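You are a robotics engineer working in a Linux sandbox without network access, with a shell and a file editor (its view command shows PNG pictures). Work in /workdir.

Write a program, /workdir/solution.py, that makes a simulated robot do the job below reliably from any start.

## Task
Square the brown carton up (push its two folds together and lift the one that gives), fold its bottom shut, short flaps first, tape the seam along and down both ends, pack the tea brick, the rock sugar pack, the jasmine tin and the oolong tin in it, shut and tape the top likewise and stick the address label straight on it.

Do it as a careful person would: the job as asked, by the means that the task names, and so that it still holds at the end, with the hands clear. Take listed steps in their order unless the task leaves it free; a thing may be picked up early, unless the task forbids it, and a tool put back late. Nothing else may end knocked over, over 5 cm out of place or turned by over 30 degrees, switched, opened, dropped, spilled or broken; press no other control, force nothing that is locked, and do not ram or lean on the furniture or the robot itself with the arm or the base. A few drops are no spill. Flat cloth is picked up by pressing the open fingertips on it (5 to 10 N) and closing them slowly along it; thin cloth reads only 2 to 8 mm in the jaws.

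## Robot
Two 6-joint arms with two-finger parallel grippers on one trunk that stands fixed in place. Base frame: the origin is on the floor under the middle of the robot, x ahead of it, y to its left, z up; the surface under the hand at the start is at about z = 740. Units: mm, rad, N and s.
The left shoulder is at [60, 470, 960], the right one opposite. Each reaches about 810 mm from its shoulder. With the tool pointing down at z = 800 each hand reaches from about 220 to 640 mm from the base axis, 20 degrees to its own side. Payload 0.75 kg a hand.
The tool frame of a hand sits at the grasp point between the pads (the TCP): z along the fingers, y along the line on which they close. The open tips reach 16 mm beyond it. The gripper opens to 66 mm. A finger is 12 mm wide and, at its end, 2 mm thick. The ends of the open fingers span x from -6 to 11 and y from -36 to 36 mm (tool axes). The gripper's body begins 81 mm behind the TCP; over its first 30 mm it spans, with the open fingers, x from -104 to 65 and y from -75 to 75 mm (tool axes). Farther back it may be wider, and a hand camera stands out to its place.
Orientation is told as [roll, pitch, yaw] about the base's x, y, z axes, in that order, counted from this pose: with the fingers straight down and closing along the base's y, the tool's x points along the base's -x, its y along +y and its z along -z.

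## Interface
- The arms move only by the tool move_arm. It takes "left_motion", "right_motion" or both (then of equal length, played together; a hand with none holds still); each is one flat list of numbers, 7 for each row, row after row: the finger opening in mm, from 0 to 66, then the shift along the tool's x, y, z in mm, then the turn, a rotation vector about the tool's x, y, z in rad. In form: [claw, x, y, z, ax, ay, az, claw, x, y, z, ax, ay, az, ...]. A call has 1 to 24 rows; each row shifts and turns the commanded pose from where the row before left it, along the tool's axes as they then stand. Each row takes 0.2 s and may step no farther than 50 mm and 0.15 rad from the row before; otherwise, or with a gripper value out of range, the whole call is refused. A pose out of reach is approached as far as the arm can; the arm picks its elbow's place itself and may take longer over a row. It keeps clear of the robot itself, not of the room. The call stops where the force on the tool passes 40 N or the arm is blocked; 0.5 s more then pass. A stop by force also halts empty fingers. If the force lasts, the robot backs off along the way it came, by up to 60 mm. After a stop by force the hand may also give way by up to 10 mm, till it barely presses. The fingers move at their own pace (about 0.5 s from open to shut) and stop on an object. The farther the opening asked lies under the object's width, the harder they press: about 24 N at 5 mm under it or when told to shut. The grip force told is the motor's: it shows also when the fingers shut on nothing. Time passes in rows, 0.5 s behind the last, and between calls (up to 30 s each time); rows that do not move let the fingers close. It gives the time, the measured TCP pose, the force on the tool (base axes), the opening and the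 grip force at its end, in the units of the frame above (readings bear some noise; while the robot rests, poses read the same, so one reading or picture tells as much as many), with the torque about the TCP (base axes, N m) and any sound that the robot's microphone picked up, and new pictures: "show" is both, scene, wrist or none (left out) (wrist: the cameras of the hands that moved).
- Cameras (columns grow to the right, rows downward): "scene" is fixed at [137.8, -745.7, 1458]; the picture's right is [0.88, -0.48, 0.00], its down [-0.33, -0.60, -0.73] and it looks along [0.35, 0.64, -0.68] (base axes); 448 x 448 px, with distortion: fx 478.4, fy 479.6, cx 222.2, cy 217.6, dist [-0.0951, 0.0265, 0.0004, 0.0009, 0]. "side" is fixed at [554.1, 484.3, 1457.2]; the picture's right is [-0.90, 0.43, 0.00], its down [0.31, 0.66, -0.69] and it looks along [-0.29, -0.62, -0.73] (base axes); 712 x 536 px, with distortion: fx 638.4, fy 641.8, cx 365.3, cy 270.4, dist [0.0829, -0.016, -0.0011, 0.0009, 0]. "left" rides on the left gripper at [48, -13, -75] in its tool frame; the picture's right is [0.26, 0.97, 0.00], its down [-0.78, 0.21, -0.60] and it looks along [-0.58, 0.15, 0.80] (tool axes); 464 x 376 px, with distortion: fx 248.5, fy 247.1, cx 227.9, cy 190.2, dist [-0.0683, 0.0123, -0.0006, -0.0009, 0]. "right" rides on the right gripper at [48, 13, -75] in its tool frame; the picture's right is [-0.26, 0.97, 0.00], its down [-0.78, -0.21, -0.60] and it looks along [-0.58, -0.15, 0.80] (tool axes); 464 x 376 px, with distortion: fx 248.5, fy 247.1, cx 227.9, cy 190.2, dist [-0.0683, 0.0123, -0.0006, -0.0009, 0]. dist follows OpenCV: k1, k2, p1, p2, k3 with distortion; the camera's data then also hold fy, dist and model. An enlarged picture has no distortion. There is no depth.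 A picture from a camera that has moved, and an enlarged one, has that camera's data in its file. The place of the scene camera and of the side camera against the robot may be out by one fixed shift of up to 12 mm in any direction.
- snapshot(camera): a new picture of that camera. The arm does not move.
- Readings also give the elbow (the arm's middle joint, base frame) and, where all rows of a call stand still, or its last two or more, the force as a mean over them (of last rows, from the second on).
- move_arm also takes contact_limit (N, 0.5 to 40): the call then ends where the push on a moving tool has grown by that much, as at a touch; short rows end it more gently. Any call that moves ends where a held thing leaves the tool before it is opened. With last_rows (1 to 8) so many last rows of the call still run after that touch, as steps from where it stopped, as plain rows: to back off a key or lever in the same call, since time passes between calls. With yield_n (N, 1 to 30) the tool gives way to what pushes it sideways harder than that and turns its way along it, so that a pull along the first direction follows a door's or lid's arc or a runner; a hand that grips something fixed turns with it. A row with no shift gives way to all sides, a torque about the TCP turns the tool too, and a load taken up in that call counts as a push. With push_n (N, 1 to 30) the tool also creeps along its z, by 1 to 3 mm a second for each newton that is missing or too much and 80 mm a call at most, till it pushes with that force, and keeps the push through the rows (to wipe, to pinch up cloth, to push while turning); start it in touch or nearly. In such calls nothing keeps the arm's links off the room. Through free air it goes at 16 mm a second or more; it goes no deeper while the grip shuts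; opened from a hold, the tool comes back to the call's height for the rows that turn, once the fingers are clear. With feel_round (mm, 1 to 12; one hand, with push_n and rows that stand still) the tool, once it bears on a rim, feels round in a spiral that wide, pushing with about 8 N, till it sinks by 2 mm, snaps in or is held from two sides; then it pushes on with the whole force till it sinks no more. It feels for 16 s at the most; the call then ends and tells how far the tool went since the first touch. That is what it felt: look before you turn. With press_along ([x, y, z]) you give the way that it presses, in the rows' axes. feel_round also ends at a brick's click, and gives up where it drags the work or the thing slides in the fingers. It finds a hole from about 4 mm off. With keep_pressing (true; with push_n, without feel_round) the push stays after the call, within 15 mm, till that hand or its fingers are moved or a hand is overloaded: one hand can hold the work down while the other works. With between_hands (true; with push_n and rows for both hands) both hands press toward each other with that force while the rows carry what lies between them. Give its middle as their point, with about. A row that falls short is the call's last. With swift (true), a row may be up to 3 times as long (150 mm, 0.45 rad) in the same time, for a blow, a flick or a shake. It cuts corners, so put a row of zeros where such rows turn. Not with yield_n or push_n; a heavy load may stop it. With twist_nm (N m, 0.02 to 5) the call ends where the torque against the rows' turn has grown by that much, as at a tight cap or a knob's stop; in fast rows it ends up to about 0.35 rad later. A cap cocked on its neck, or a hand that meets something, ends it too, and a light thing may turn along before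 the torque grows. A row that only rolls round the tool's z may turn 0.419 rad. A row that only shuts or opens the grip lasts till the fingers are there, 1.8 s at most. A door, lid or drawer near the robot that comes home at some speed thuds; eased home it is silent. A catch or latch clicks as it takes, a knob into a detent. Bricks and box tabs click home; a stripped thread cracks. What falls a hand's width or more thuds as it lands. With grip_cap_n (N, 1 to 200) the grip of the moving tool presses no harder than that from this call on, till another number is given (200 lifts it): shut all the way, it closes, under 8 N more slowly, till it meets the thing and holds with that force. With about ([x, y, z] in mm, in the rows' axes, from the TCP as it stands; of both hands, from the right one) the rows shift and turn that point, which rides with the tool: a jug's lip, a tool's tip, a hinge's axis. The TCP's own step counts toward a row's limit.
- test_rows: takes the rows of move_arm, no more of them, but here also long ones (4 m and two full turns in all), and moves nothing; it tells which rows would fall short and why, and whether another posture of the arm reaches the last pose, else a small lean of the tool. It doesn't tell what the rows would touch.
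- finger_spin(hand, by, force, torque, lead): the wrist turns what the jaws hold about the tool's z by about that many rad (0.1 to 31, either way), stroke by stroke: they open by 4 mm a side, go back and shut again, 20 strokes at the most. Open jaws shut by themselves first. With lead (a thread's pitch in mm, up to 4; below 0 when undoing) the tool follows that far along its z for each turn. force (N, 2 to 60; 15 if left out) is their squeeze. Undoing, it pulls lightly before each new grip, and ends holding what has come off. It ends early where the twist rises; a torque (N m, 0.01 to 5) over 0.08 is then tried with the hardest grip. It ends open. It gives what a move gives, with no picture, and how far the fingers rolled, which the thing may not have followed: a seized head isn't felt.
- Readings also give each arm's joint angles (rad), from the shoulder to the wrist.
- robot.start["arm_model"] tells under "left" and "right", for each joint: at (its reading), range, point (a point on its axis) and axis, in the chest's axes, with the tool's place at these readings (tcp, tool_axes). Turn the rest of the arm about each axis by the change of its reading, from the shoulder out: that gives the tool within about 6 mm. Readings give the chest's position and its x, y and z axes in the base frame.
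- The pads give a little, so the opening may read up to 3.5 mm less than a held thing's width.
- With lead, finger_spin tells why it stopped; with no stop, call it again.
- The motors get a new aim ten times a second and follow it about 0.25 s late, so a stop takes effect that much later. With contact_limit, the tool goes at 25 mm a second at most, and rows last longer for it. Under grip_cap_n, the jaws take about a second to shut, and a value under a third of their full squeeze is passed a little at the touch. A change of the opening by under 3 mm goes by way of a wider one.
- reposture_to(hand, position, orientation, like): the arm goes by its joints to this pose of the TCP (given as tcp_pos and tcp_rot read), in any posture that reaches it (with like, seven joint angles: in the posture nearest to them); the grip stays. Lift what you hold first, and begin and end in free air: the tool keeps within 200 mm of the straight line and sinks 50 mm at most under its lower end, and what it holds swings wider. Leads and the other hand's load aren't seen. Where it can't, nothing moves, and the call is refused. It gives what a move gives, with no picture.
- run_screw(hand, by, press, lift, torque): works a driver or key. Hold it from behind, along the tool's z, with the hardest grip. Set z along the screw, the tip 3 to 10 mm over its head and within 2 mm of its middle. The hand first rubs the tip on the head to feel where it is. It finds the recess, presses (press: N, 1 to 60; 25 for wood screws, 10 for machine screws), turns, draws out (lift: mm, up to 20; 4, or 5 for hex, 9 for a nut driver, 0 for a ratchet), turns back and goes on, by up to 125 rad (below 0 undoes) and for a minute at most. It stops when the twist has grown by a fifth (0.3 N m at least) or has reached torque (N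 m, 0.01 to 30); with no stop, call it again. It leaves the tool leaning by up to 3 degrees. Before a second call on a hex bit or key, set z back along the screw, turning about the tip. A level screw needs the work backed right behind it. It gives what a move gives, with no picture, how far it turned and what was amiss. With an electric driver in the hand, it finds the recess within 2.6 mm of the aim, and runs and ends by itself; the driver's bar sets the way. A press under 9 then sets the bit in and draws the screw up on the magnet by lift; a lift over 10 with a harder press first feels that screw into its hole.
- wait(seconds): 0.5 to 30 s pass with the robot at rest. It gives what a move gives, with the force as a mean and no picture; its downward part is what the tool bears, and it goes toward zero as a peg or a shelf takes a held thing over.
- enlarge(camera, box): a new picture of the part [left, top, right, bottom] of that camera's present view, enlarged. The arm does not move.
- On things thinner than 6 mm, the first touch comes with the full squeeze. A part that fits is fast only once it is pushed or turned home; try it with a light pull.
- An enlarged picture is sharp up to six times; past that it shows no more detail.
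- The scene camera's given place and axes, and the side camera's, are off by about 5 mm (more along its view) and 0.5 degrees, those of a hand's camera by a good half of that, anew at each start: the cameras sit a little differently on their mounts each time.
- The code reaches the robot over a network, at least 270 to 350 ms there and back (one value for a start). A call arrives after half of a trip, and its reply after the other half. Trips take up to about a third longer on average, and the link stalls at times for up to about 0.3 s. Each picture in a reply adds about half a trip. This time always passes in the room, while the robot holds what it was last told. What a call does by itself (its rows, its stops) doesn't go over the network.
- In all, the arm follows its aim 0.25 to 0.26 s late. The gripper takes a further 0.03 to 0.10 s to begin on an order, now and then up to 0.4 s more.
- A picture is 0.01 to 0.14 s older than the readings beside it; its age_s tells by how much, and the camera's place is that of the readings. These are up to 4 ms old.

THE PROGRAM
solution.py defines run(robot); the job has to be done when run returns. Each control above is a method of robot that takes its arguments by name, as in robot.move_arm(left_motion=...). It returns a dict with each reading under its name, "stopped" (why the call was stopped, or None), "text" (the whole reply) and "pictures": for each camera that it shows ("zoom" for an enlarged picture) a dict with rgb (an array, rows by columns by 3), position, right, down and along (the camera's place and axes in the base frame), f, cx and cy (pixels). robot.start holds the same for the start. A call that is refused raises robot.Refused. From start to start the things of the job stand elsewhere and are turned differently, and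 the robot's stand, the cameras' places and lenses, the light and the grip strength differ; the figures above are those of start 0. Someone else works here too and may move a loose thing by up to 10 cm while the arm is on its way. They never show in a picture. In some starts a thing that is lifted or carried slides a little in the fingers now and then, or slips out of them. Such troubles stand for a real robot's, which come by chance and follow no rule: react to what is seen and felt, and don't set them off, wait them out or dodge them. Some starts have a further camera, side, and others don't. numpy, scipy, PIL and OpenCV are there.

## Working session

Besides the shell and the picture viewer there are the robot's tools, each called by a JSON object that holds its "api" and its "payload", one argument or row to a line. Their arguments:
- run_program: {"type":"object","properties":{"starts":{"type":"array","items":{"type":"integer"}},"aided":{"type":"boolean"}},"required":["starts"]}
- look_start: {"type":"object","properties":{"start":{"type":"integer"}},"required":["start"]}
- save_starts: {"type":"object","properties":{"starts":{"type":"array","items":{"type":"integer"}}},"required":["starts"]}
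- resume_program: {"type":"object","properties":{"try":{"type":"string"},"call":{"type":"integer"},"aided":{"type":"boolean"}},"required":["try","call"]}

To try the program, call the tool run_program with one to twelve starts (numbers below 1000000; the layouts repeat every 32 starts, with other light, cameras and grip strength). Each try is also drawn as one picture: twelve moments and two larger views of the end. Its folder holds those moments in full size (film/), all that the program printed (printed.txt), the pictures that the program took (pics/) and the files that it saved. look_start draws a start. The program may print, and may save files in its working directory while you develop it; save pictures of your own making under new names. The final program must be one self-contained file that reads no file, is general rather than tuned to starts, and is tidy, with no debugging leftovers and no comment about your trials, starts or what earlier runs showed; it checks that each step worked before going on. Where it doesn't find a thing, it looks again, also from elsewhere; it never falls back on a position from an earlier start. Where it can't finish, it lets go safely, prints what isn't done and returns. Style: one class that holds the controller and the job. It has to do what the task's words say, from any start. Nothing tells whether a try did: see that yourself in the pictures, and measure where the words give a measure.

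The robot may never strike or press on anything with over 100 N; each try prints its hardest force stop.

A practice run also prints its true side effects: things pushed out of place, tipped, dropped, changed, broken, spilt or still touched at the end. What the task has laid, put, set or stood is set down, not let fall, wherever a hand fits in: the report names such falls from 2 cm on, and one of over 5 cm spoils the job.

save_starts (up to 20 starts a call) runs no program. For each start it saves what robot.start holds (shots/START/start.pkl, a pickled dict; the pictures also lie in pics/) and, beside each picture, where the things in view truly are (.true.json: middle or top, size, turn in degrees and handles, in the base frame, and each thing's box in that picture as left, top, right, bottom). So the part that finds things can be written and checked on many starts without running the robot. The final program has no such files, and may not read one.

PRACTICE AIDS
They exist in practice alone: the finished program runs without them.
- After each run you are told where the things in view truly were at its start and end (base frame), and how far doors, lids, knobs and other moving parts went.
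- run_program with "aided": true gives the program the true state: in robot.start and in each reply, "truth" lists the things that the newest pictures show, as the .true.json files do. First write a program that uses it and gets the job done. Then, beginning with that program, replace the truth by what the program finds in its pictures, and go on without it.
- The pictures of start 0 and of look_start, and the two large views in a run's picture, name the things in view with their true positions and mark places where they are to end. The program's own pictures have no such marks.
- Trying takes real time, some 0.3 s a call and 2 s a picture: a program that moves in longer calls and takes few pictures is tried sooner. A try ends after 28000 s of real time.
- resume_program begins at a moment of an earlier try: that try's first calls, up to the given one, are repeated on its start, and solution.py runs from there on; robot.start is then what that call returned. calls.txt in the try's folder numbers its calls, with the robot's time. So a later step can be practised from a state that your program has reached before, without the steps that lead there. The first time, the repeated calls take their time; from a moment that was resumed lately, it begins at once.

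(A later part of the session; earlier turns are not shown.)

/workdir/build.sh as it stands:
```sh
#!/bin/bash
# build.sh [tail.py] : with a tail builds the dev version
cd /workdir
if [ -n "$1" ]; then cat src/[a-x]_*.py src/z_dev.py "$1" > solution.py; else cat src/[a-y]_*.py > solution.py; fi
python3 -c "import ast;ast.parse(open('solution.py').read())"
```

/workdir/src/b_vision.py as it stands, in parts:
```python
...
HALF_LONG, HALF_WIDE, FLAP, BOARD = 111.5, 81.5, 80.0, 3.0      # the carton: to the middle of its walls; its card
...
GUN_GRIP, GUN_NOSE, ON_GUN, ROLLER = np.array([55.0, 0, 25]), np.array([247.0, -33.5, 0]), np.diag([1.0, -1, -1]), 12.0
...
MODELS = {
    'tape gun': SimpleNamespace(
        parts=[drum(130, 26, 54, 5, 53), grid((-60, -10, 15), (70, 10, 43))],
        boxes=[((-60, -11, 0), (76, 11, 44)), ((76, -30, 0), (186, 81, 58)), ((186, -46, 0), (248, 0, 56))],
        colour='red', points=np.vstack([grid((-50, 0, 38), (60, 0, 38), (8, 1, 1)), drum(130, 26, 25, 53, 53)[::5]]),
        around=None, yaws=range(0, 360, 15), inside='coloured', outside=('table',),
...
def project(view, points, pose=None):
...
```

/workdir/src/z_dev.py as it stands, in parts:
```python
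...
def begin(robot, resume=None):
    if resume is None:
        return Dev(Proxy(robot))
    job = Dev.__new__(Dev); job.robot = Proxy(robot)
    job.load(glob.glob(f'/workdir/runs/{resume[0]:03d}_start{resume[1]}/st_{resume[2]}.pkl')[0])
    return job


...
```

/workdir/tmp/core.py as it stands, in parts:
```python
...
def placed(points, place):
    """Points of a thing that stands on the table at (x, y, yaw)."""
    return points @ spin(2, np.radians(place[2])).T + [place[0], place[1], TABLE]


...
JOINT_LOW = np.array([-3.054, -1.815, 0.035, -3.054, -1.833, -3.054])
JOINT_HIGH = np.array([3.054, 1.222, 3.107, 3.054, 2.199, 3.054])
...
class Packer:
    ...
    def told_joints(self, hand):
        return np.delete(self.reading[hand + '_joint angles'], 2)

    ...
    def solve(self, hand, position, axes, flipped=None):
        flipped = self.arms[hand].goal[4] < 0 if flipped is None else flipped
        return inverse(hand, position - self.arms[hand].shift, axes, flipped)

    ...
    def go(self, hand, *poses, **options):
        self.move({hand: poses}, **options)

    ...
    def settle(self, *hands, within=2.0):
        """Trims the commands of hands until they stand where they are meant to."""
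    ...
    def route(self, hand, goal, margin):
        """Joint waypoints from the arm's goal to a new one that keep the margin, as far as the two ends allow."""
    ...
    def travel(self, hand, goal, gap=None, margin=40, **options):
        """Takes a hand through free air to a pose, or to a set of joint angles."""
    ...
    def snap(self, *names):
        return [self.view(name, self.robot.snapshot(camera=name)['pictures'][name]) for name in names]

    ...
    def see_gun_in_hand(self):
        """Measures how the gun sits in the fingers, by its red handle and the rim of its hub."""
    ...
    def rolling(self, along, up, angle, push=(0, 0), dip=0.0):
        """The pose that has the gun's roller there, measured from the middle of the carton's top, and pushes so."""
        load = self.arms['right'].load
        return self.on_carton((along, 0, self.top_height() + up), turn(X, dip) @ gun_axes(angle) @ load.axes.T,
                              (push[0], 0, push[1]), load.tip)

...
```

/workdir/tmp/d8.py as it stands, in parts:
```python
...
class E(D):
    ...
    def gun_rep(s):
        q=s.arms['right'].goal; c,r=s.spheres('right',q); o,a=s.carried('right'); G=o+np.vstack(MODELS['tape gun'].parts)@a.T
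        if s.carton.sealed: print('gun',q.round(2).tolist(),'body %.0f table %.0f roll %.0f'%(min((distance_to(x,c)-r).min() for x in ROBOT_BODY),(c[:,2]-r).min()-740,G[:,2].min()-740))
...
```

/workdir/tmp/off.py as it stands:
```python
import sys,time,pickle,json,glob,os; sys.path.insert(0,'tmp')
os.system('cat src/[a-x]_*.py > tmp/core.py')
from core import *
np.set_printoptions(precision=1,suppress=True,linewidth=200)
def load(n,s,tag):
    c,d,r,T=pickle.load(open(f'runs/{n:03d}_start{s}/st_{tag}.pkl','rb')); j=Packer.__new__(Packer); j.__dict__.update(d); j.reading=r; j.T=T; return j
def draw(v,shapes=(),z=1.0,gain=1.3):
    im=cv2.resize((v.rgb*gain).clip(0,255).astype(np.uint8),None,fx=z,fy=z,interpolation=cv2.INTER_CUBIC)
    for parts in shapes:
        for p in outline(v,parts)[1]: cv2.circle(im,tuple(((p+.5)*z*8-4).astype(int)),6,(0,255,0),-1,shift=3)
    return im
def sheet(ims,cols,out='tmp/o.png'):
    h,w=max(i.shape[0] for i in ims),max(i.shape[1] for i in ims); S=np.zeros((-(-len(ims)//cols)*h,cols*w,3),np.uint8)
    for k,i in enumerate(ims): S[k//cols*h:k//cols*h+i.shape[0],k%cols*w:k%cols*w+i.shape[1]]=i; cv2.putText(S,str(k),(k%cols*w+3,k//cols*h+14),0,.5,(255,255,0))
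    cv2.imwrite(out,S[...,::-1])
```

```bash
cd /workdir; cat src/f_tape.py src/h_pack.py src/z_dev.py; cat tmp/run.py
```

```text
    # ------------------------------------------------------------------------------------------------------- taping

    def gun_way(self, place, side):
        """Places of the gun that tip it up on its nose, as the fingers cannot hold it level, and swing it round."""
        nose, ahead = placed(GUN_NOSE, place), bearing(GUN_STAND - SHOULDER['right'])
        change = wrap(ahead + side * 30 - place[2])
        stops = [(nose + (GUN_STAND - nose) * t, place[2] + change * t, 45 * t) for t in np.linspace(0, 1, 6)]
        stops += [(GUN_STAND + Z * min(swing, 95), ahead + side * swing, 45) for swing in range(45, 181, 15)]
        turned = [(point, turn(Z, yaw) @ turn(Y, pitch)) for point, yaw, pitch in stops]
        return [by_tip(point, axes, GUN_NOSE) for point, axes in turned]

    def skewed(self, place, skew):
        """The gun's place once it has been turned about the spot where it is gripped."""
        return np.r_[(placed(GUN_GRIP, place) - heading(place[2] + skew) * GUN_GRIP[0])[:2], place[2] + skew]

    def cross_wrist(self, bend):
        """Takes the right wrist through its straight posture to that bend."""
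        arm = self.arms['right']
        begin = np.r_[arm.goal[:3], arm.offset[3], arm.goal[4], arm.offset[5]]
        arm.goal, arm.trim = np.r_[begin[:4], bend, begin[5]], np.zeros(6)
        for joints in (begin, arm.goal):
            self.play({'right': [self.order('right', joints, arm.force)]})
        if np.abs(self.joints('right') - arm.goal).max() > 0.25:
            self.take_over('right')
            raise Trouble('the wrist did not bend over')

    def see_gun_in_hand(self):
        """Measures how the gun sits in the fingers, by its red handle and the rim of its hub."""
        view, (position, axes) = self.snap('right')[0], self.pose('right')
        hub = drum(130, 26, 37, 52, 53)
        parts = [grid((-55, -10, 14), (71.5, 10, 42)), hub[hub[:, 0] < 120]]

        def seat(values):
            own = rotation(np.radians([0, *values[2:]])) @ ON_GUN
            return by_tip(np.array([values[0], 0, values[1]]), own, GUN_GRIP)

        def shape(values):
            origin, own = seat(values)
            return [position + (origin + part @ own.T) @ axes.T for part in parts]

        fits = [fit([view], shape, (*guess, 0), (10, 8, 10, 4), (9, 4, 2, 1.2), inside='pink', outside=('not pink',))
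                for guess in ((0, 0, 0), (0, 12, 0), (14, 0, 0), (12, 10, 0), (28, 0, 0), (0, 0, -14))]
        values, agreeing = max(fits, key=lambda result: result[1])
        self.seen = [view], values, agreeing, shape(values)
        if agreeing < 0.3 or self.opening('right') < 12:
            raise Trouble('the tape gun is not in the hand')
        self.hold('right', 'tape gun', *seat(values))
        print('   in hand', values, round(agreeing, 2), self.true_gun())

    def take_gun(self):
        """Picks up the tape gun and lets it hang from the level right hand."""
        place = self.see('tape gun')

        def plan(skew, side):
            way = [(origin + axes @ GUN_GRIP, axes @ ON_GUN) for origin, axes in self.gun_way(self.skewed(place, skew), side)]
            return [shifted(way[0], Z * 70)] + way

        way = self.choose('right', plan, (0, 3, -3, 6, -6, 9, -9), (1, -1), enough=6, gap=44, ignore=('tape gun', 'table'))
        self.travel('right', way[0], 44)
        self.settle('right')
        self.go('right', way[1], step=14)
        self.settle('right')
        if not 15 < self.grip('right', 0) < 27:
            self.grip('right', 50)
            self.go('right', way[0])
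            raise Trouble('the tape gun was missed')
        self.see_gun_in_hand()
        self.go('right', *way[2:7], step=16)
        self.see_gun_in_hand()
        self.go('right', *way[7:], step=22)
        self.see_gun_in_hand()
        self.cross_wrist(-0.45)
        self.see_gun_in_hand()

    def return_gun(self, place):
        """Lays the gun down at that place, by the way that it was picked up."""
        def plan(skew, side):
            way = [self.carrying('right', *stop) for stop in self.gun_way(self.skewed(place, skew), side)]
            return way[::-1] + [backed(way[0], 75)]

        self.see_gun_in_hand()
        way = self.choose('right', plan, (0, 3, -3, 6, -6, 9, -9, 13, -13), (1, -1), enough=6, flipped=False, ignore=('table',))
        joints = self.solve('right', *way[0], False)[0]
        self.travel('right', np.r_[joints[:3], 0, -0.45, 0])
        self.cross_wrist(0.45)
        self.go('right', *way[:-6], step=22)
        self.go('right', *way[-6:-1], step=16)
        self.arms['right'].load = EMPTY
        self.go('right', way[-2])
        self.grip('right', 44)
        self.go('right', way[-1], step=20)
        self.note('tape gun', place)

    def top_height(self):
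        return self.middle_height() + HINGE_LONG + BOARD

    def press_flaps(self):
        """Holds both long flaps down with the open left fingers."""
        top = self.top_height()
        poses = [self.on_carton((70, 0, top + up), self.from_left(), (0, 0, -down)) for up, down in ((80, 0), (45, 0), (20, 5), (0, 11))]
        self.travel('left', poses[0][:2], 52)
        self.settle('left', within=3)
        self.go('left', *poses[1:], step=9)
        self.note_carton(self.places['carton'], flaps=[90] * 4)

    def rolling(self, along, up, angle, push=(0, 0), dip=0.0):
        """The pose that has the gun's roller there, measured from the middle of the carton's top, and pushes so."""
        load = self.arms['right'].load
        return self.on_carton((along, 0, self.top_height() + up), turn(X, dip) @ gun_axes(angle) @ load.axes.T,
                              (push[0], 0, push[1]), load.tip)

    def lay_tape(self):
        """Runs the gun up one end, along the seam and down the other end, and draws it away to cut the tape."""
        end, roll = HALF_LONG + BOARD / 2, self.rolling
        wall = end + ROLLER
        steep, dip = (223, 15) if self.carton.sealed else (235, 0)
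        self.travel('right', roll(-wall - 40, -50, steep)[:2], margin=30)
        self.settle('right', within=3)
        self.see_gun_in_hand()
        self.go('right', roll(-wall - 18, -62, steep))
        self.settle('right')
        for pose in (roll(-wall, -62, steep, (4, 0)), roll(-wall, -35, steep + 3, (4, 0)), roll(-wall, -4, 230, (4, 0)),
                     roll(-wall + 2, 9, 222, (3.5, 0)), roll(-end + 4, ROLLER, 205, (2.5, -1)), roll(-end + 13, ROLLER, 190, (1, -6)),
                     roll(-80, ROLLER, 182, (0, -7)), roll(-45, ROLLER, 180, (0, -7)), roll(-10, ROLLER, 178, (0, -7))):
            self.go('right', pose, step=8); self.gun_rep()
        self.robot.snapshot(camera='scene')
        if np.linalg.norm(self.tip('right') - placed((-10, 0, self.top_height() + ROLLER), self.places['carton'])) > 22:
            raise Trouble('the roller is caught')
        top = self.top_height()
        self.go('left', (*shifted(self.aim('left'), Z * 12), Z * 0), backed(shifted(self.aim('left'), Z * 30), 60), step=15)

        def plan(swing, tilt, along):
            return [self.on_carton((along, -67, top + up), lean(180 - swing, tilt, -90), (0, 0, -down)) for up, down in ((35, 0), (0, 12))]

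        way = self.choose('left', plan, (40, 33, 26), (60, 52, 68), (85, 97), gap=0, ignore=('carton', 'right'))
        print(self.left_room[:2])
        self.travel('left', way[0][:2], 0, margin=20)
        self.settle('left', within=3)
        self.go('left', way[1], step=9)
        for pose in (roll(40, ROLLER, 175, (0, -7)), roll(end - 5, ROLLER, 168, (0, -7)), roll(wall + 1, 9, 150, (0, -3)),
                     roll(wall + 6, -3, 115), roll(wall + 5, -20, 100, dip=dip / 4), roll(wall, -21, 100, (-4, 0), dip / 4),
                     roll(wall, -45, 100, (-4, 0), dip * 0.6), roll(wall, -68, 102, (-4, 0), dip)):
            self.go('right', pose, step=8); self.gun_rep()
        self.robot.snapshot(camera='side')
        for pose in (roll(end + 50, -56, 115, dip=dip / 2), roll(end + 90, -20, 135), roll(end + 100, 60, 150)):
            self.go('right', pose, step=12); self.gun_rep()
        self.go('left', (*shifted(way[1], Z * 20), Z * 0), step=10)
        self.go('right', roll(end + 60, 90, 175))
        self.see_gun_in_hand()

    # ------------------------------------------------------------------------------------------------------ packing

    def gap_around(self, name, places, height):
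        """How far a thing in each of those places is from the other things, at that height."""
        rim = MODELS[name].parts[0] if is_round(name) else ring(GOODS[name][0] / 2, GOODS[name][1] / 2, 0)
        return self.free_around(swept(rim * (1, 1, 0) + Z * height, np.array(places)), (name,))

    def is_free(self, name, places):
        return (places[:, 0] > self.edge + 45) & (self.gap_around(name, places, 10) > 8)

    def grasp_room(self, hand, name, places, tilt, roll=0):
        """The room for taking a thing up from each of those places, and from all that look alike."""
        plans = [gripping(name, same, tilt, roll) for place in places for same in alike(name, place)]
        room = self.room(hand, plans, gap=WIDE, ignore=(name, 'table', OTHER[hand])).reshape(len(places), -1)
        return np.minimum(room, self.gap_around(name, places, LABEL_HEIGHT)[:, None] * 2)

    def pick(self, hand, name, tilt, roll=0):
        """Takes up one of the goods, after a last look at it between the open fingers."""
        place = alike(name, self.places[name])[self.grasp_room(hand, name, [self.places[name]], tilt, roll).argmax()]
        self.park(OTHER[hand])
        self.travel(hand, gripping(name, place, tilt, roll)[0], WIDE, margin=30)
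        self.settle(hand, within=3)
        seen = find(self.snap(hand), name, self.spots(name, place[:2] - 112, place[:2] + 112))
        print('   pick', hand, name, place, seen, self.true_place(name))
        change = None if seen is None else np.r_[(seen - place)[:2], 0 if is_round(name) else wrap(seen[2] - place[2], 180)]
        if change is None or np.linalg.norm(change) > 14:
            raise Trouble(f'the {name} has been moved')
        place = place + change
        way = gripping(name, place, tilt, roll)
        self.go(hand, way[1], step=20)
        self.settle(hand, within=1.5)
        self.go(hand, way[2], step=12)
        self.settle(hand, within=2.5)
        self.rep('on', hand)
        if abs(self.grip(hand, 0) - GOODS[name][1] + 1) > 5:
            self.grip(hand, WIDE)
            self.go(hand, way[0])
            raise Trouble(f'the {name} was missed')
        self.rep('shut', hand); print(self.true_place(name))
        position, axes = self.pose(hand)
        self.hold(hand, name, (placed(np.zeros(3), place) - position) @ axes * [1, 0, 1], axes.T @ turn(Z, place[2]))
        self.go(hand, way[-1], step=20)

    def put(self, hand, point, yaw, gap):
        """Lowers what a hand holds onto that point and lets go."""
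        pose = self.carrying(hand, point, turn(Z, yaw))
        self.go(hand, shifted(pose, Z * 14), step=14)
        self.settle(hand)
        self.arms[hand].load = EMPTY
        self.go(hand, (*pose, -Z * 2), step=5)
        self.rep('down', hand)
        self.grip(hand, gap)
        return pose

    def slide_goods(self, name):
        """Slides a thing that no hand can take, under two fingertips, to where one can."""
        place = self.places[name]
        goals = places_near(place, 80, 0 if is_round(name) else 50, (9, 9, 1 if is_round(name) else 7))
        goals = goals[np.linalg.norm((goals - place)[:, :2], axis=1) > 1]
        goals = goals[np.all([self.is_free(name, place + (goals - place) * t) for t in (0.4, 0.7, 1)], 0)]
        rooms = [self.grasp_room(hand, name, goals, tilt).max(1) for hand, tilt in product(HANDS, (12, 30))]
        merit = np.minimum(np.max(rooms, 0), 22) - np.linalg.norm(goals - place, axis=1) * 0.05

        def plan(hand, goal, swing, tilt):
            ahead = bearing(np.r_[place[:2], 0] - SHOULDER[hand]) + swing
            way = [by_tip(placed(Z * GOODS[name][2], place + change), lean(ahead + change[2], tilt), TIP_EDGE)
                   for change in np.linspace(0, goal - place, 4)]
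            return [shifted(way[0], Z * 35), *way, shifted(way[-1], Z * 35)]

        options = list(product(HANDS, goals[np.argsort(-merit)[:25]], (0, 20, -20, 40, -40), (30, 42, 54)))
        rooms = [self.room(hand, [plan(*option) for option in options if option[0] == hand], gap=26,
                           ignore=(name, OTHER[hand])) for hand in HANDS]
        best = (np.minimum(rooms, 14) - np.linspace(0, 8, len(options) // 2)).argmax()
        if np.ravel(rooms)[best] < 0:
            raise Trouble(f'there is no room to take the {name}')
        hand, way = options[best][0], plan(*options[best])
        self.relay = np.ravel(rooms)[best], options[best]
        self.park(OTHER[hand])
        self.travel(hand, way[0], 26, margin=30)
        self.settle(hand)
        self.go(hand, (*way[1], -Z * 5), (*way[2], unit(way[2][0] - way[1][0]) * 2 - Z * 5), *way[3:5], step=9)
        self.go(hand, (*way[5], Z * 0), step=15)
        self.note(name, options[best][1])

    def carry(self, name, goals):
        """Moves one of the goods to the first of the goals that leaves room, or at least to where it can be taken."""
        plans = []
        for hand, tilt, roll in product(HANDS, (20, 32, 8, 44), (0, 180)):
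            taking = min(self.grasp_room(hand, name, [self.places[name]], tilt, roll).max(), 16) - len(plans) * 0.5
            if taking > max([4] + [plan[0] for plan in plans]):
                room = np.minimum(self.grasp_room(hand, name, goals, tilt, roll), taking)
                k, way = np.unravel_index(room.argmax(), room.shape)
                plans.append((room.max(), hand, tilt, roll, alike(name, goals[k])[way]))
        room, hand, tilt, roll, goal = max(plans, key=lambda plan: plan[0], default=[0] * 5)
        if room < 4:
            return self.slide_goods(name)
        self.relay = room, hand, tilt, roll, goal
        self.pick(hand, name, tilt, roll)
        self.travel(hand, gripping(name, goal, tilt, roll)[-1], margin=30)
        pose = self.put(hand, placed(np.zeros(3), goal), goal[2], WIDE)
        self.go(hand, (*backed(pose, 20), Z * 0), backed(pose, 70), step=20)
        self.note(name, goal)

    def set_aside(self, name):
        """Moves one of the goods to the left, as far as a hand can take it."""
        self.see(name)
        spots = grid((300, -60, -90), (540, 270, 60), (9, 12, 1 if is_round(name) else 6))
        reach = np.linalg.norm(spots[:, :2] - SHOULDER['left'][:2], axis=1)
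        self.carry(name, spots[reach.argsort()][(self.is_free(name, spots) & (reach < 660))[reach.argsort()]])

    def gather(self):
        """Fetches the goods that only the right hand can reach, before the carton stands in its way."""
        for name, _ in product(GOODS, range(3)):
            if np.linalg.norm(self.places[name][:2] - SHOULDER['left'][:2]) > 690:
                self.set_aside(name)

    def bring_near(self, name):
        """A step toward a place where the right hand can take a thing in the way that fits into the carton."""
        spots = grid((260, -80, 0), (500, 100, 165), (13, 10, 1 if is_round(name) else 12))
        spots = spots[self.is_free(name, spots)]
        room = self.grasp_room('right', name, spots, SLOTS[name][3]).max(1)
        if (room > 14).sum() > 2:
            return self.carry(name, spots[np.argsort(-room)[:min(25, (room > 14).sum())]])
        others = [other for other in GOODS if other in self.obstacles and other != name]
        if not others:
            raise Trouble(f'there is no room to pass the {name} on')
        self.set_aside(min(others, key=lambda other: np.linalg.norm(self.places[other][:2] - (370, -20))))

    def lower_in(self, name):
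        """Sets what the right hand holds on the carton's floor; the hand passes between the flaps on a slant."""
        x, y, yaw, _ = SLOTS[name]

        def spot(up):
            point = np.array([x, y, 2 * BOARD + 1 + up]) - heading(yaw) * np.clip((up - 85) / 2, 0, 40)
            return placed(point, self.places['carton']), turn(Z, self.places['carton'][2] + yaw)

        self.travel('right', self.carrying('right', *spot(215)), margin=30)
        self.see_carton(('left',)); self.cs()
        way = [self.carrying('right', *spot(up)) for up in (215, 165, 110, 85, 50)]
        for pose in way[1:]:
            self.go('right', pose, step=14)
            self.settle('right')
        self.put('right', spot(0)[0], self.places['carton'][2] + yaw, GOODS[name][1] + 9)
        self.robot.snapshot(camera='scene'); self.tr(); print(self.true_place(name), spot(0)[0])
        self.go('right', (*way[-1], Z * 0), *way[-2::-1], step=14); self.tr()

    def pack(self, name):
        for _ in range(9):
            try:
                if self.grasp_room('right', name, [self.see(name)], SLOTS[name][3]).max() > 6:
                    self.pick('right', name, SLOTS[name][3])
                    return self.lower_in(name)
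                self.bring_near(name); print('relay', self.relay)
            except Trouble as trouble:
                print(trouble)
        raise Trouble(f'the {name} cannot be brought within reach')


# DEV -------------------------------------------------------------------------------------------------------------
import pickle, glob, time, traceback
np.set_printoptions(precision=1, suppress=True, linewidth=200)


class Proxy:
    def __init__(s, robot):
        s.robot, s.start, s.Refused, s.calls, s.T, s.new = robot, robot.start, robot.Refused, 0, {}, {}
        s.note(robot.start)

    def note(s, r):
        s.new = {t['name']: t for t in r.get('truth', [])} or s.new
        s.T.update(s.new)

    def __getattr__(s, k):
        def f(**a):
            s.calls += 1
            r = getattr(s.robot, k)(**a)
            s.note(r)
            return r
        return f


class Dev(Packer):
    def save(s, tag):
        d = {k: v for k, v in s.__dict__.items() if k not in ('robot', 'reading')}
        pickle.dump((s.robot.calls, d, {k: v for k, v in s.reading.items() if k != 'pictures'}, s.robot.T), open(f'st_{tag}.pkl', 'wb'))
        print(f'[{tag} call {s.robot.calls} t {s.reading["clock"]:.0f} cpu {time.process_time():.0f}]')

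    def load(s, path):
        s.robot.calls, d, s.reading, T = pickle.load(open(path, 'rb'))
        for a in d['arms'].values():
            if not hasattr(a.load, 'weight'): a.load = EMPTY
        s.__dict__.update(d); s.robot.T = {**T, **s.robot.T}

    def tr(s, tag=''):
        T = s.robot.T; c = T.get('brown carton'); e = ''
        if c and not s.carton.lying:
            P = s.places['carton']; d = np.array(c['centre'][:2]) - P[:2]; yaw = P[2] + wrap(c['yaw'] - P[2], 180)
            n = heading(yaw + 90)[:2]; d = d - n * 81.5 * np.sign(d @ n)
            e = 'off(a,y,yaw) %.0f %.0f %.0f z %.0f tilt %.0f' % (d @ heading(P[2])[:2], d @ heading(P[2] + 90)[:2], yaw - P[2], c['centre'][2], c['tilt'])
        print('   ', tag, e or c and (np.array(c['centre']), c['yaw'], c['tilt']), ' '.join(''.join(w[0] for w in k.split()[2:4]).upper() + '=%.0f' % t['now'] for k, t in sorted(T.items()) if 'now' in t and abs(t['now']) > 1.5 and k.split()[2:4] not in (['back', 'wall'], ['right', 'wall'])))

    def cs(s, tag=''):
        T = s.robot.new; g = lambda n: np.array(T['brown carton' + n]['centre']) if 'brown carton' + n in T else None
        e = None
        for p, q, k in ((' left wall', ' right wall', 0), (' front wall', ' back wall', 0)):
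            if g(p) is not None and g(q) is not None: e = ((g(p) + g(q)) / 2)[:2] - s.places['carton'][:2]
        print(s.robot.calls, tag, 'seen', s.seen[1], 'agree %.2f' % s.seen[2], 'true-seen', e); s.tr('   ')

    def rep(s, tag='', *hands):
        print(s.robot.calls, tag, *[f"{h[0]} F{np.round(s.reading[h + '_force'])} lag{(s.pose(h)[0] - s.aim(h)[0]).round()} g{s.opening(h):.0f}" for h in hands or HANDS], [l[-12:] for l in s.reading['text'].split('\n') if 'heard' in l] or '')


def begin(robot, resume=None):
    if resume is None:
        return Dev(Proxy(robot))
    job = Dev.__new__(Dev); job.robot = Proxy(robot)
    job.load(glob.glob(f'/workdir/runs/{resume[0]:03d}_start{resume[1]}/st_{resume[2]}.pkl')[0])
    return job


def guarded(f):
    def run(robot):
        try:
            f(robot)
        except Exception:
            print(traceback.format_exc()[-700:])
    return run


def true_gun(s):
    t = s.robot.new.get('red tape gun')
    if not t or s.arms['right'].load.name != 'tape gun': return ''
    o, a = s.carried('right')
    return 'true-held handle', np.array(t['handles'][0]) - (o + a @ [0, 0, 29]), 'centre', np.array(t['centre']) - (o + a @ [93.5, 17, 29]), 'tilt', t['tilt'], round(np.degrees(np.arccos(a[2, 2])))
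Dev.true_gun = true_gun


def gun_rep(s):
    P = s.places['carton']; R = turn(Z, P[2]); f = lambda p: (p - placed(Z * s.top_height(), P)) @ R
    a = s.aim('right'); t = s.robot.new.get('red tape gun'); e = ''
    if t:
        h, c = np.array(t['handles'][0]), np.array(t['centre']); d = (c - h) @ R
        e = 'handle err %s phi %.0f' % (((h - s.carried('right')[0] - s.carried('right')[1] @ [0, 0, 29]) @ R).round(), np.degrees(np.arctan2(-d[0], d[2])) % 360 + 10.3)
    print(s.robot.calls, 'aim', f(a[0] + a[1] @ s.arms['right'].load.tip).round(), 'at', f(s.tip('right')).round(), 'F', (s.reading['right_force'] @ R).round(), e, [l[-12:] for l in s.reading['text'].split('\n') if 'heard' in l] or '', s.brief())
Dev.gun_rep = gun_rep


def brief(s):
    c = s.robot.new.get('brown carton')
    if not c: return ''
    P = s.places['carton']; d = np.array(c['centre'][:2]) - P[:2]; yaw = P[2] + wrap(c['yaw'] - P[2], 180)
    n = heading(yaw + 90)[:2]; d = d - n * 81.5 * np.sign(d @ n)
    return 'box %.0f %.0f %.0f' % (d @ heading(P[2])[:2], d @ heading(P[2] + 90)[:2], yaw - P[2])
Dev.brief = brief



def true_place(s, name):
    t = s.robot.new.get(name)
    return t and (np.array(t['centre']), t['yaw'], t['tilt'])
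Dev.true_place = true_place

@guarded
def run(robot):
    j = begin(robot, (90, 20, 'topshut'))
    j.go('left', (*shifted(j.aim('left'), Z * 15), Z * 0), shifted(j.aim('left'), Z * 80), step=15)
    j.note_carton(j.places['carton'], flaps=[88, 88, 52, 52])
    j.take_gun()
    j.see_carton(('left',)); j.cs()
    j.press_flaps()
    j.save('pressed2')
    j.lay_tape()
    j.return_gun(j.gun_home)
    j.see_carton(); j.cs()
    j.save('taped2')
```

```bash
cd /workdir; cat runs/091_start20/printed.txt | cut -c1-220 | tail -50; cat tmp/g5.py; ls runs | tail -3
```

```text
   in hand [-0.1 -2.3  0.7  0.8] 0.88 ('true-held handle', array([5.5, 1.2, 0.3]), 'centre', array([ 5.6,  0.8, -0.4]), 'tilt', 0, 0)
   in hand [ 0.4 -2.  -2.3 -0.3] 0.84 ('true-held handle', array([7.2, 1.5, 0.7]), 'centre', array([ 6. , -0. , -0.8]), 'tilt', 48, 47)
   in hand [ 3.6 -2.8 -3.9  0.6] 0.91 ('true-held handle', array([5.2, 3.6, 2.9]), 'centre', array([ 8.3,  1.2, -1. ]), 'tilt', 52, 49)
   in hand [ 2.7 -2.8 -2.5  0.9] 0.76 ('true-held handle', array([2.4, 3.9, 0.8]), 'centre', array([ 9.6, -0.2,  2.7]), 'tilt', 105, 99)
572  seen [ 402.8 -210.6  109.9   -0.4   88.    89.9   52.3   53.8] agree 0.70 true-seen None
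        off(a,y,yaw) -1 -5 0 z 792 tilt 90 BB=90 BT=52 FB=90 FT=52 LB=90 LT=88 LW=90 RB=90 RT=88
[pressed2 call 578 t 1095 cpu 3]
   in hand [ 2.3 -2.9 -6.3 -0.2] 0.89 ('true-held handle', array([ 5.5,  0.7, -0.3]), 'centre', array([ 7.6,  1.1, -0.4]), 'tilt', 94, 93)
583 aim [-125.    0.  -62.] at [-125.   -0.  -59.] F [-7. -2. -7.] handle err [-1. -5. -1.] phi 224 ['heard: rip'] box -1 -5 0
584 aim [-125.   -0.  -35.] at [-122.    2.  -35.] F [-2.  2. -9.] handle err [ 1. -5.  1.] phi 225  box -1 -5 0
585 aim [-125.   -0.   -4.] at [-123.    2.   -5.] F [-1.  1. -9.] handle err [ 1. -5.  2.] phi 228  box -1 -5 0
586 aim [-123.   -0.    9.] at [-115.    2.   11.] F [-4. -2. -6.] handle err [ 1. -5.  0.] phi 221  box -1 -5 0
587 aim [-109.    0.   12.] at [-109.   -0.   13.] F [-5. -3. -4.] handle err [ 0. -6.  0.] phi 204  box -1 -5 0
588 aim [-100.   -0.   12.] at [-109.    1.   11.] F [-3. -3.  2.] handle err [-1. -6. -1.] phi 188 ['d: snap, rip'] box -1 -5 0
589 aim [-80.  -0.  12.] at [-91.   1.  11.] F [-2. -3.  2.] handle err [-2. -7.  0.] phi 181 ['heard: rip'] box -1 -5 0
590 aim [-45.   0.  12.] at [-57.  -2.  11.] F [-2.  4.  4.] handle err [-1. -7.  0.] phi 179 ['heard: rip'] box -1 -5 0
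591 aim [-10.   0.  12.] at [-22.  -3.  11.] F [-3.  2.  2.] handle err [-1. -7. -0.] phi 177 ['heard: rip'] box -1 -5 0
(np.float64(28.459992527357297), [33, 60, 97])
598 aim [40. -0. 12.] at [26. -3. 12.] F [-4.  3.  3.] handle err [-1. -7. -0.] phi 174 ['rd: rip, rip'] box -1 -5 0
599 aim [108.  -0.  12.] at [93. -4. 11.] F [-4.  1.  3.] handle err [-1. -6. -0.] phi 167 ['rd: rip, rip'] box -1 -5 0
600 aim [126.  -0.   9.] at [117.  -1.   6.] F [-5.  3. -4.] handle err [-2. -6. -0.] phi 150  box -2 -4 0
601 aim [131.   0.  -3.] at [123.  -4.   2.] F [-5.  4. -3.] handle err [-1. -7. -1.] phi 114  box -2 -4 0
602 aim [130.   0. -20.] at [124.  -5. -15.] F [-6.  3. -2.] handle err [-2. -6. -0.] phi 100  box -2 -4 0
603 aim [125.  -0. -21.] at [122.  -6. -12.] F [12. -3. -8.] handle err [-2. -7.  0.] phi 100 ['heard: rip'] box -2 -5 0
604 aim [125.   0. -45.] at [121.  -6. -37.] F [-0.  5. -1.] handle err [-2. -7.  1.] phi 100 ['heard: rip'] box -2 -5 0
605 aim [125.   0. -68.] at [121.  -7. -60.] F [ 0.  4. -1.] handle err [-1. -7. -0.] phi 102 ['d: snap, rip'] box -2 -5 0
607 aim [163.   0. -56.] at [156.  -8. -52.] F [ 3. -2. -7.] handle err [-1. -6. -0.] phi 116  box -2 -5 0
608 aim [203.   0. -20.] at [193.  -7. -18.] F [ 6. -4. -7.] handle err [-2. -6.  0.] phi 136 ['heard: snap'] box -2 -5 0
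609 aim [213.  -0.  60.] at [203.  -5.  59.] F [ 6. -3. -5.] handle err [-2. -7. -1.] phi 151  box -2 -5 0
   in hand [ 4.2 -5.6 -2.2  2.3] 0.87 ('true-held handle', array([ 3.8,  1.8, -0.9]), 'centre', array([11.2,  2. , -0.7]), 'tilt', 90, 86)
   in hand [ 4.3 -5.7 -1.9  2.3] 0.87 ('true-held handle', array([ 3.7,  1.8, -0.8]), 'centre', array([11.6,  1.1, -0.6]), 'tilt', 90, 86)
629  seen [ 403.9 -211.4  109.8   -0.6   92.9  127.2   88.4   91.8] agree 0.81 true-seen [ 4.1 -0.6]
        off(a,y,yaw) -2 -4 0 z 792 tilt 90 BB=90 BT=90 FB=90 FT=90 LB=90 LT=90 LW=90 RB=90 RT=90
[taped2 call 629 t 1198 cpu 7]
from off import *
V=pickle.load(open('runs/085_start20/views.pkl','rb')); j=load(85,20,'returned')
j.carton.flaps=[90]*4
r,a=j.fit_carton(V,2); print(r,a); P=r[:3]; top=j.top_height()
s=np.arange(-200,200,.5); y=np.arange(-60,60,.5); S,Yy=np.meshgrid(s,y)
G=np.stack([np.clip(S,-113,113),Yy,top-np.maximum(abs(S)-113,0)],-1)
ims=[]
for v in V:
    px=project(v,placed(G,P)); im=(sample(v.rgb,px)*1.4).clip(0,255).astype(np.uint8).copy()
    w=sample(chroma(v.rgb)[0],px); print(v.camera,(w[100:140].mean(0)-np.r_[w[20:50],w[190:220]].mean(0))[20::40].round(1))
    for t in (-173,-113,113,173): cv2.line(im,((t+200)*2,0),((t+200)*2,240),(0,255,0),1)
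    ims.append(im)
sheet(ims,2)
089_start20
090_start20
091_start20
```

```bash
cd /workdir; cat > tmp/run.py <<'EOF'

def zoom(j, cam, p, half=45):
    v = j.snap(cam)[0]; c = project(v, p)
    j.robot.enlarge(camera=cam, box=[int(c[0]-half), int(c[1]-half), int(c[0]+half), int(c[1]+half)])

@guarded
def run(robot):
    j = begin(robot, (91, 20, 'pressed2'))
    end, roll = HALF_LONG + BOARD / 2, j.rolling
    wall = end + ROLLER
    j.travel('right', roll(-wall - 40, -40, 232)[:2], margin=30)
    j.settle('right', within=3)
    j.see_gun_in_hand()
    j.go('right', roll(-wall - 18, -44, 232))
    j.settle('right')
    for pose in (roll(-wall, -44, 232, (4, 0)), roll(-wall, -34, 235, (4, 0)), roll(-wall, -24, 235, (4, 0)), roll(-wall, -14, 235, (4, 0)), roll(-wall, -4, 230, (4, 0)),
                 roll(-wall + 2, 9, 222, (3.5, 0)), roll(-end + 4, ROLLER, 205, (2.5, -1)), roll(-end + 13, ROLLER, 190, (1, -6)),
                 roll(-80, ROLLER, 182, (0, -7)), roll(-45, ROLLER, 180, (0, -7)), roll(-10, ROLLER, 178, (0, -7))):
        j.go('right', pose, step=8); j.gun_rep()
    zoom(j, 'scene', placed((-113, 0, 70), j.places['carton']), 60)
EOF
./build.sh tmp/run.py
```

```text
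(no output)
```

{"api": "resume_program", "payload": {
  "try": "091_start20",
  "call": 578,
  "aided": true
}}

```text
start 20: the program ran to its end; ended at 1094 s after 1 calls; force stops 0; side effects: parcel back top is still touched; parcel front top is still touched; picture: runs/092_start20/film.png
truly, at the start (base frame, mm): tea brick middle [459.0, 28.0, 753.0], turned 38.0 degrees; brown carton inside top [494.0, -162.0, 823.0], turned -119.0 degrees; rock sugar pack middle [338.0, 165.0, 758.0], turned -128.0 degrees; jasmine tin middle [342.0, -2.0, 760.0], turned -118.0 degrees; oolong tin middle [432.0, 221.0, 760.0], turned 81.0 degrees; address label middle [606.0, 90.0, 815.0], turned -127.0 degrees; brown carton back bottom flap middle [376.0, -279.0, 751.0], turned to 0.0 degrees (shut 90.0, open 0.0); brown carton front bottom flap middle [453.0, -140.0, 742.0], turned to 0.0 degrees (shut 90.0, open 0.0); brown carton left bottom flap middle [471.0, -115.0, 748.0], turned to 0.0 degrees (shut 90.0, open 0.0); brown carton right bottom flap middle [364.0, -308.0, 745.0], turned to -0.0 degrees (shut 90.0, open 0.0); brown carton back wall middle [456.0, -324.0, 751.0], turned to 178.0 degrees (shut 90.0, open 0.0); brown carton left wall middle [548.0, -157.0, 748.0], turned to 2.0 degrees (shut 90.0, open 0.0); brown carton right wall middle [441.0, -350.0, 745.0], turned to 2.0 degrees (shut 90.0, open 0.0); brown carton back top flap middle [535.0, -368.0, 751.0], turned to 0.0 degrees (shut 90.0, open 0.0); brown carton front top flap middle [613.0, -228.0, 742.0], turned to 0.0 degrees (shut 90.0, open 0.0); brown carton left top flap middle [624.0, -200.0, 748.0], turned to 0.0 degrees (shut 90.0, open 0.0)
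truly, at the end (base frame, mm): address label middle [606.0, 90.0, 815.0], turned -127.0 degrees; brown carton left top flap middle [383.0, -144.0, 839.0], turned to 90.0 degrees (shut 90.0, open 0.0); brown carton left wall middle [369.0, -105.0, 792.0], turned to 89.6 degrees (shut 90.0, open 0.0); brown carton front top flap middle [446.0, -196.0, 843.0], turned to 90.3 degrees (shut 90.0, open 0.0); brown carton back top flap middle [369.0, -225.0, 843.0], turned to 90.3 degrees (shut 90.0, open 0.0); red tape gun middle [390.0, -587.0, 769.0], turned 3.0 degrees; brown carton back wall middle [330.0, -239.0, 792.0], turned to 90.4 degrees (shut 90.0, open 0.0); brown carton right top flap middle [431.0, -278.0, 839.0], turned to 90.0 degrees (shut 90.0, open 0.0); brown carton right wall middle [445.0, -316.0, 792.0], turned to 89.6 degrees (shut 90.0, open 0.0); label feeder middle [633.0, 70.0, 777.0], turned -127.0 degrees; carton leaflet middle [804.0, -269.0, 873.0], turned -87.0 degrees
truly, parts that move: brown carton back bottom flap turns from 90 (shut) to 0 (open) degrees: 0 at the start, 0 to 0 on the way, 0 at the end; brown carton front bottom flap turns from 90 (shut) to 0 (open) degrees: 0 at the start, 0 to 0 on the way, 0 at the end; brown carton left bottom flap turns from 90 (shut) to 0 (open) degrees: 0 at the start, 0 to 0 on the way, 0 at the end; brown carton right bottom flap turns from 90 (shut) to 0 (open) degrees: -0 at the start, -0 to -0 on the way, -0 at the end; brown carton back wall turns from 90 (shut) to 0 (open) degrees: 178 at the start, 90.4 to 178 on the way, 90.4 at the end; brown carton left wall turns from 90 (shut) to 0 (open) degrees: 2 at the start, 2 to 89.6 on the way, 89.6 at the end; brown carton right wall turns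 from 90 (shut) to 0 (open) degrees: 2 at the start, 2 to 89.6 on the way, 89.6 at the end; brown carton back top flap turns from 90 (shut) to 0 (open) degrees: 0 at the start, 0 to 90.3 on the way, 90.3 at the end
 in run
    f(robot)
    ~^^^^^^^
  File "solution.py", line 1777, in run
    j.travel('right', roll(-wall - 40, -40, 232)[:2], margin=30)
    ~~~~~~~~^^^^^^^^^^^^^^^^^^^^^^^^^^^^^^^^^^^^^^^^^^^^^^^^^^^^
  File "solution.py", line 853, in travel
    self.play({hand: [self.order(hand, q, arm.force) for q in way + [goal]]}, **options)
    ~~~~~~~~~^^^^^^^^^^^^^^^^^^^^^^^^^^^^^^^^^^^^^^^^^^^^^^^^^^^^^^^^^^^^^^^^^^^^^^^^^^^
  File "solution.py", line 686, in play
    raise Trouble(f'the arm stopped: {stop}')
<run_path>.Trouble: the arm stopped: right hand out of reach, approached as far as the arm can: row 9 (row 9: joint 2, 5, 6 at its end (1 is at the shoulder); short by 7.0 mm and 0.017 rad)
```

```bash
cd /workdir; cat tmp/off.py; cat tmp/dry.py; cat tmp/d8.py
```

```text
import sys,time,pickle,json,glob,os; sys.path.insert(0,'tmp')
os.system('cat src/[a-x]_*.py > tmp/core.py')
from core import *
np.set_printoptions(precision=1,suppress=True,linewidth=200)
def load(n,s,tag):
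    c,d,r,T=pickle.load(open(f'runs/{n:03d}_start{s}/st_{tag}.pkl','rb')); j=Packer.__new__(Packer); j.__dict__.update(d); j.reading=r; j.T=T; return j
def draw(v,shapes=(),z=1.0,gain=1.3):
    im=cv2.resize((v.rgb*gain).clip(0,255).astype(np.uint8),None,fx=z,fy=z,interpolation=cv2.INTER_CUBIC)
    for parts in shapes:
        for p in outline(v,parts)[1]: cv2.circle(im,tuple(((p+.5)*z*8-4).astype(int)),6,(0,255,0),-1,shift=3)
    return im
def sheet(ims,cols,out='tmp/o.png'):
    h,w=max(i.shape[0] for i in ims),max(i.shape[1] for i in ims); S=np.zeros((-(-len(ims)//cols)*h,cols*w,3),np.uint8)
    for k,i in enumerate(ims): S[k//cols*h:k//cols*h+i.shape[0],k%cols*w:k%cols*w+i.shape[1]]=i; cv2.putText(S,str(k),(k%cols*w+3,k//cols*h+14),0,.5,(255,255,0))
    cv2.imwrite(out,S[...,::-1])
from off import *
import traceback
LAY2=pickle.load(open('tmp/lay2.pkl','rb'))
class Null:
    def __getattr__(s,k): return lambda *a,**k:None
class Dry(Packer):
    def __init__(s,n):
        s.arms={h:SimpleNamespace(offset=np.zeros(6),shift=np.zeros(3),gap=WIDE,load=EMPTY,goal=PARKED[h],trim=np.zeros(6),force=np.zeros(3),ordered=PARKED[h]) for h in HANDS}
        s.places,s.obstacles,s.sounds={}, {}, []; s.robot=Null(); s.fixed=['scene']
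        s.carton=SimpleNamespace(lying=True,sealed=False,shear=0.0,flaps=[0]*4); s.random=np.random.default_rng(0)
        P,s.edge=LAY2[n]; s.note_flat(P['carton'])
        for k in P:
            if k!='carton': s.note(k,P[k])
        s.home=dict(s.places); s.worst={}; s.stage=''; s.held=set(); s.log=[]; s.setup()
    def setup(s): pass
    def told_joints(s,h): return s.arms[h].goal
    def order(s,h,q,f): return q
    def play(s,tracks,**o):
        for h,t in tracks.items():
            a=s.arms[h]; Q=np.vstack([np.linspace(p,q,3)[1:] for p,q in zip([a.ordered]+list(t[:-1]),t)]); a.ordered=t[-1]
            c,r=s.spheres(h,Q); fn=sys._getframe(); names=[]
            while fn: names.append(fn.f_code.co_name); fn=fn.f_back
            st=[n for n in names if n not in('play','move','go','shift','grip','park','touch_down','grasp','look_at','look_from')]
            st=st[0] if st[0]!='travel' else 'travel/'+st[1]
            for k,b in list(s.obstacles.items())+[('body',ROBOT_BODY)]:
                if k!='carton' and k not in s.held:
                    d=min((distance_to(x,c)-r).min() for x in b); key=(st,h[0],k); s.worst[key]=min(s.worst.get(key,99),d)
            key=(st,h[0],'joint'); s.worst[key]=min(s.worst.get(key,99),(joint_room(Q).min()+.1)*100)
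            key=(st,h[0],'reach'); s.worst[key]=min(s.worst.get(key,99),(UPPER_ARM+FOREARM-np.linalg.norm(forward(h,Q)[3]-SHOULDER[h],axis=1)).min())
            key=(st,h[0],'base'); s.worst[key]=min(s.worst.get(key,99),np.linalg.norm((forward(h,Q)[3]-SHOULDER[h])[:,:2],axis=1).min()-175)
        (c,r),(c2,r2)=[s.spheres(h,s.arms[h].goal) for h in HANDS]; key=(st,'','arms'); s.worst[key]=min(s.worst.get(key,99),(cdist(c,c2)-r[:,None]-r2).min())
    def settle(s,*a,**k): pass
    def opening(s,h): return 3
    def touch_down(s,h,pose,f): s.go(h,pose); return 0
    def see_flat(s): s.park(); return s.places['carton']
    def see_carton(s,hands=HANDS,**k):
        if hands: s.park(*hands)
    def why(s,h,poses,gap=None,flipped=None):
        for p in poses:
            q,sl=s.solve(h,p[0],p[1],flipped); c,r=s.spheres(h,q,gap)
            D={k:min((distance_to(x,c)-r).min() for x in b) for k,b in list(s.obstacles.items())+[('body',ROBOT_BODY)]}; D['table']=(c[:,2]-r).min()-TABLE
            c2,r2=s.spheres(OTHER[h],s.arms[OTHER[h]].goal); D['other']=(cdist(c,c2)-r[:,None]-r2).min()
            print(p[0].round(),q.round(2).tolist(),'slack %.0f jr %.2f base %.0f'%(sl,joint_room(q),np.linalg.norm((forward(h,q)[3]-SHOULDER[h])[:2])),{k:round(v) for k,v in D.items() if v<25})
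    def rep(s,*a): pass
    def tr(s,*a): pass
    def show(s,lim=8): return '; '.join('%s %s %s %.0f'%(*k,v) for k,v in s.worst.items() if v<lim)
def each(f,starts=range(32),lim=8,cls=Dry):
    from multiprocessing import Pool
    global _one
    def _one(n):
        j=cls(n); t=time.time(); e=''
        try: e=f(j) or ''
        except Trouble as x: e='!! %s @%s'%(x,[fr.name for fr in traceback.extract_tb(x.__traceback__)][2:5])
        return '%d %s | %s'%(n,e,j.show(lim))
    _one.__qualname__='_one'
    with Pool(2) as p:
        for r in p.imap(_one,starts): print(r)
from d6 import *
class E(D):
    def see_gun_in_hand(s): s.hold('right','tape gun',*by_tip(np.zeros(3),ON_GUN,GUN_GRIP))
    def opening(s,h): return 20 if h=='right' and s.arms[h].load.name!='x' and 'tape gun' in s.held else 3
    def gun_rep(s):
        q=s.arms['right'].goal; c,r=s.spheres('right',q); o,a=s.carried('right'); G=o+np.vstack(MODELS['tape gun'].parts)@a.T
        if s.carton.sealed: print('gun',q.round(2).tolist(),'body %.0f table %.0f roll %.0f'%(min((distance_to(x,c)-r).min() for x in ROBOT_BODY),(c[:,2]-r).min()-740,G[:,2].min()-740))
    def cross_wrist(s,bend):
        a=s.arms['right']; a.goal=a.ordered=np.r_[a.goal[:3],0,bend,0]
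    def rep(s,tag,*a):
        if s.verbose:
            (c,r),(c2,r2)=[s.spheres(h,s.arms[h].goal) for h in HANDS]
            print(tag,*[s.arms[h].goal.round(2).tolist() for h in HANDS],'arms %.0f'%(cdist(c,c2)-r[:,None]-r2).min())
    verbose=False
if __name__=='__main__':
  for sealed,P in ((False,(400,-170,110)),(True,(400,-205,110))):
    j=E(2); j.verbose=False
    for n in GOODS: del j.obstacles[n]
    j.note_carton(P,lying=False,sealed=sealed,flaps=[0]*4); e=''
    try: j.fold_short_flaps(); j.fold_long_flaps(); j.park(); j.take_gun(); j.press_flaps(); j.lay_tape()
    except Trouble as x: e='!! %s @%s'%(x,[fr.name for fr in traceback.extract_tb(x.__traceback__)][1:4])
    j.worst={k:v for k,v in j.worst.items() if 'gun' not in k[0] and 'travel' not in k[0]}
    print(P,e,j.show(22))
```

```bash
cd /workdir; cat > tmp/k1.py <<'EOF'
from off import *
j=load(91,20,'pressed2'); print(j.places['carton'], j.arms['right'].offset.round(3), j.arms['right'].shift)
print(JOINT_LOW, JOINT_HIGH)
for along in (-165,-143,-125):
  for up in (-60,-45,-30,-4):
    s=''
    for phi in (215,223,230,236):
        p=j.rolling(along,up,phi); q,sl=j.solve('right',p[0],p[1]); q=q-j.arms['right'].offset
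        o,a=p[0]+p[1]@j.arms['right'].load.origin,p[1]@j.arms['right'].load.axes; G=o+np.vstack(MODELS['tape gun'].parts)@a.T
        s+=' %s g%.0f'%(q.round(2).tolist(),G[:,2].min()-740)
    print(along,up,s)
EOF
OMP_NUM_THREADS=1 python3 tmp/k1.py; tail -5 runs/092_start20/calls.txt | cut -c1-300
```

```text
[ 402.8 -210.6  109.9] [ 0.  -0.   0.  -0.1 -0.   0. ] [-7.4  2.4  0.2]
[-3.1 -1.8  0.  -3.1 -1.8 -3.1] [3.1 1.2 3.1 3.1 2.2 3.1]
-165 -60  [-0.34, 0.45, 2.34, -0.68, -1.25, 0.83] g43 [-0.39, 0.54, 2.28, -0.73, -1.29, 0.96] g28 [-0.42, 0.62, 2.23, -0.76, -1.32, 1.06] g14 [-0.44, 0.69, 2.19, -0.78, -1.35, 1.15] g1
-165 -45  [-0.34, 0.4, 2.34, -0.69, -1.22, 0.86] g58 [-0.39, 0.49, 2.29, -0.74, -1.26, 0.99] g43 [-0.42, 0.57, 2.24, -0.76, -1.3, 1.09] g29 [-0.44, 0.64, 2.2, -0.78, -1.32, 1.18] g16
-165 -30  [-0.34, 0.34, 2.34, -0.71, -1.18, 0.9] g73 [-0.39, 0.43, 2.3, -0.75, -1.23, 1.02] g58 [-0.42, 0.51, 2.25, -0.77, -1.27, 1.13] g44 [-0.44, 0.58, 2.22, -0.79, -1.3, 1.21] g31
-165 -4  [-0.34, 0.25, 2.34, -0.73, -1.11, 0.97] g99 [-0.39, 0.34, 2.3, -0.77, -1.17, 1.09] g84 [-0.42, 0.43, 2.27, -0.79, -1.22, 1.19] g70 [-0.44, 0.5, 2.23, -0.8, -1.25, 1.27] g57
-143 -60  [-0.28, 0.43, 2.38, -0.61, -1.26, 0.79] g43 [-0.33, 0.52, 2.33, -0.66, -1.3, 0.92] g28 [-0.37, 0.6, 2.29, -0.7, -1.34, 1.02] g14 [-0.39, 0.68, 2.24, -0.72, -1.37, 1.11] g1
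-143 -45  [-0.28, 0.38, 2.39, -0.62, -1.22, 0.82] g58 [-0.33, 0.47, 2.34, -0.67, -1.27, 0.95] g43 [-0.37, 0.55, 2.3, -0.7, -1.31, 1.05] g29 [-0.39, 0.62, 2.26, -0.72, -1.34, 1.14] g16
-143 -30  [-0.28, 0.32, 2.39, -0.64, -1.18, 0.86] g73 [-0.33, 0.41, 2.35, -0.68, -1.23, 0.98] g58 [-0.37, 0.5, 2.31, -0.71, -1.28, 1.08] g44 [-0.39, 0.57, 2.27, -0.73, -1.31, 1.17] g31
-143 -4  [-0.28, 0.23, 2.39, -0.66, -1.11, 0.93] g99 [-0.33, 0.32, 2.35, -0.7, -1.17, 1.05] g84 [-0.37, 0.4, 2.32, -0.73, -1.22, 1.14] g70 [-0.39, 0.47, 2.29, -0.74, -1.26, 1.22] g57
-125 -60  [-0.23, 0.42, 2.42, -0.55, -1.27, 0.76] g43 [-0.28, 0.51, 2.37, -0.61, -1.32, 0.89] g28 [-0.32, 0.59, 2.33, -0.64, -1.36, 0.99] g14 [-0.34, 0.67, 2.29, -0.67, -1.39, 1.08] g1
-125 -45  [-0.23, 0.36, 2.43, -0.56, -1.23, 0.79] g58 [-0.28, 0.45, 2.38, -0.61, -1.28, 0.92] g43 [-0.32, 0.54, 2.34, -0.65, -1.32, 1.02] g29 [-0.34, 0.61, 2.3, -0.67, -1.36, 1.11] g16
-125 -30  [-0.23, 0.3, 2.43, -0.57, -1.18, 0.83] g73 [-0.28, 0.4, 2.39, -0.62, -1.24, 0.95] g58 [-0.32, 0.48, 2.35, -0.66, -1.29, 1.05] g44 [-0.34, 0.56, 2.32, -0.68, -1.33, 1.14] g31
-125 -4  [-0.23, 0.21, 2.43, -0.6, -1.1, 0.89] g99 [-0.28, 0.3, 2.39, -0.64, -1.17, 1.01] g84 [-0.32, 0.38, 2.36, -0.67, -1.23, 1.11] g70 [-0.34, 0.46, 2.33, -0.69, -1.27, 1.19] g57
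575 1086.0 s move_arm
576 1087.0 s move_arm
577 1088.1 s move_arm
578 1090.9 s move_arm
579 1093.5 s move_arm
```

```bash
cd /workdir; cat > tmp/k1.py <<'EOF'
from off import *
j=load(91,20,'pressed2'); a=j.arms['right']; print(a.goal.round(2), a.command.round(2), j.told_joints('right').round(2))
for args in ((-165,-40,232),(-165,-50,223)):
    j=load(91,20,'pressed2')
    p=j.rolling(*args); q,sl=j.solve('right',p[0],p[1])
    for w in j.route('right',q,30): print(w.round(2).tolist())
    print()
EOF
OMP_NUM_THREADS=1 python3 tmp/k1.py; ls runs/092_start20; tail -3 runs/091_start20/calls.txt
```

```text
[-0.3  0.3  1.6 -0.1 -0.5  0. ] [-0.3  0.3  1.6 -0.  -0.5  0. ] [-0.3  0.3  1.6  0.  -0.4  0. ]
[-0.41, 0.57, 2.24, -0.83, -1.31, 1.14]

[-0.37, 0.5, 2.29, -0.79, -1.29, 0.98]

calls.txt
film
film.png
printed.txt
solution.py
627 1198.7 s snapshot
628 1199.1 s snapshot
629 1199.6 s snapshot
```

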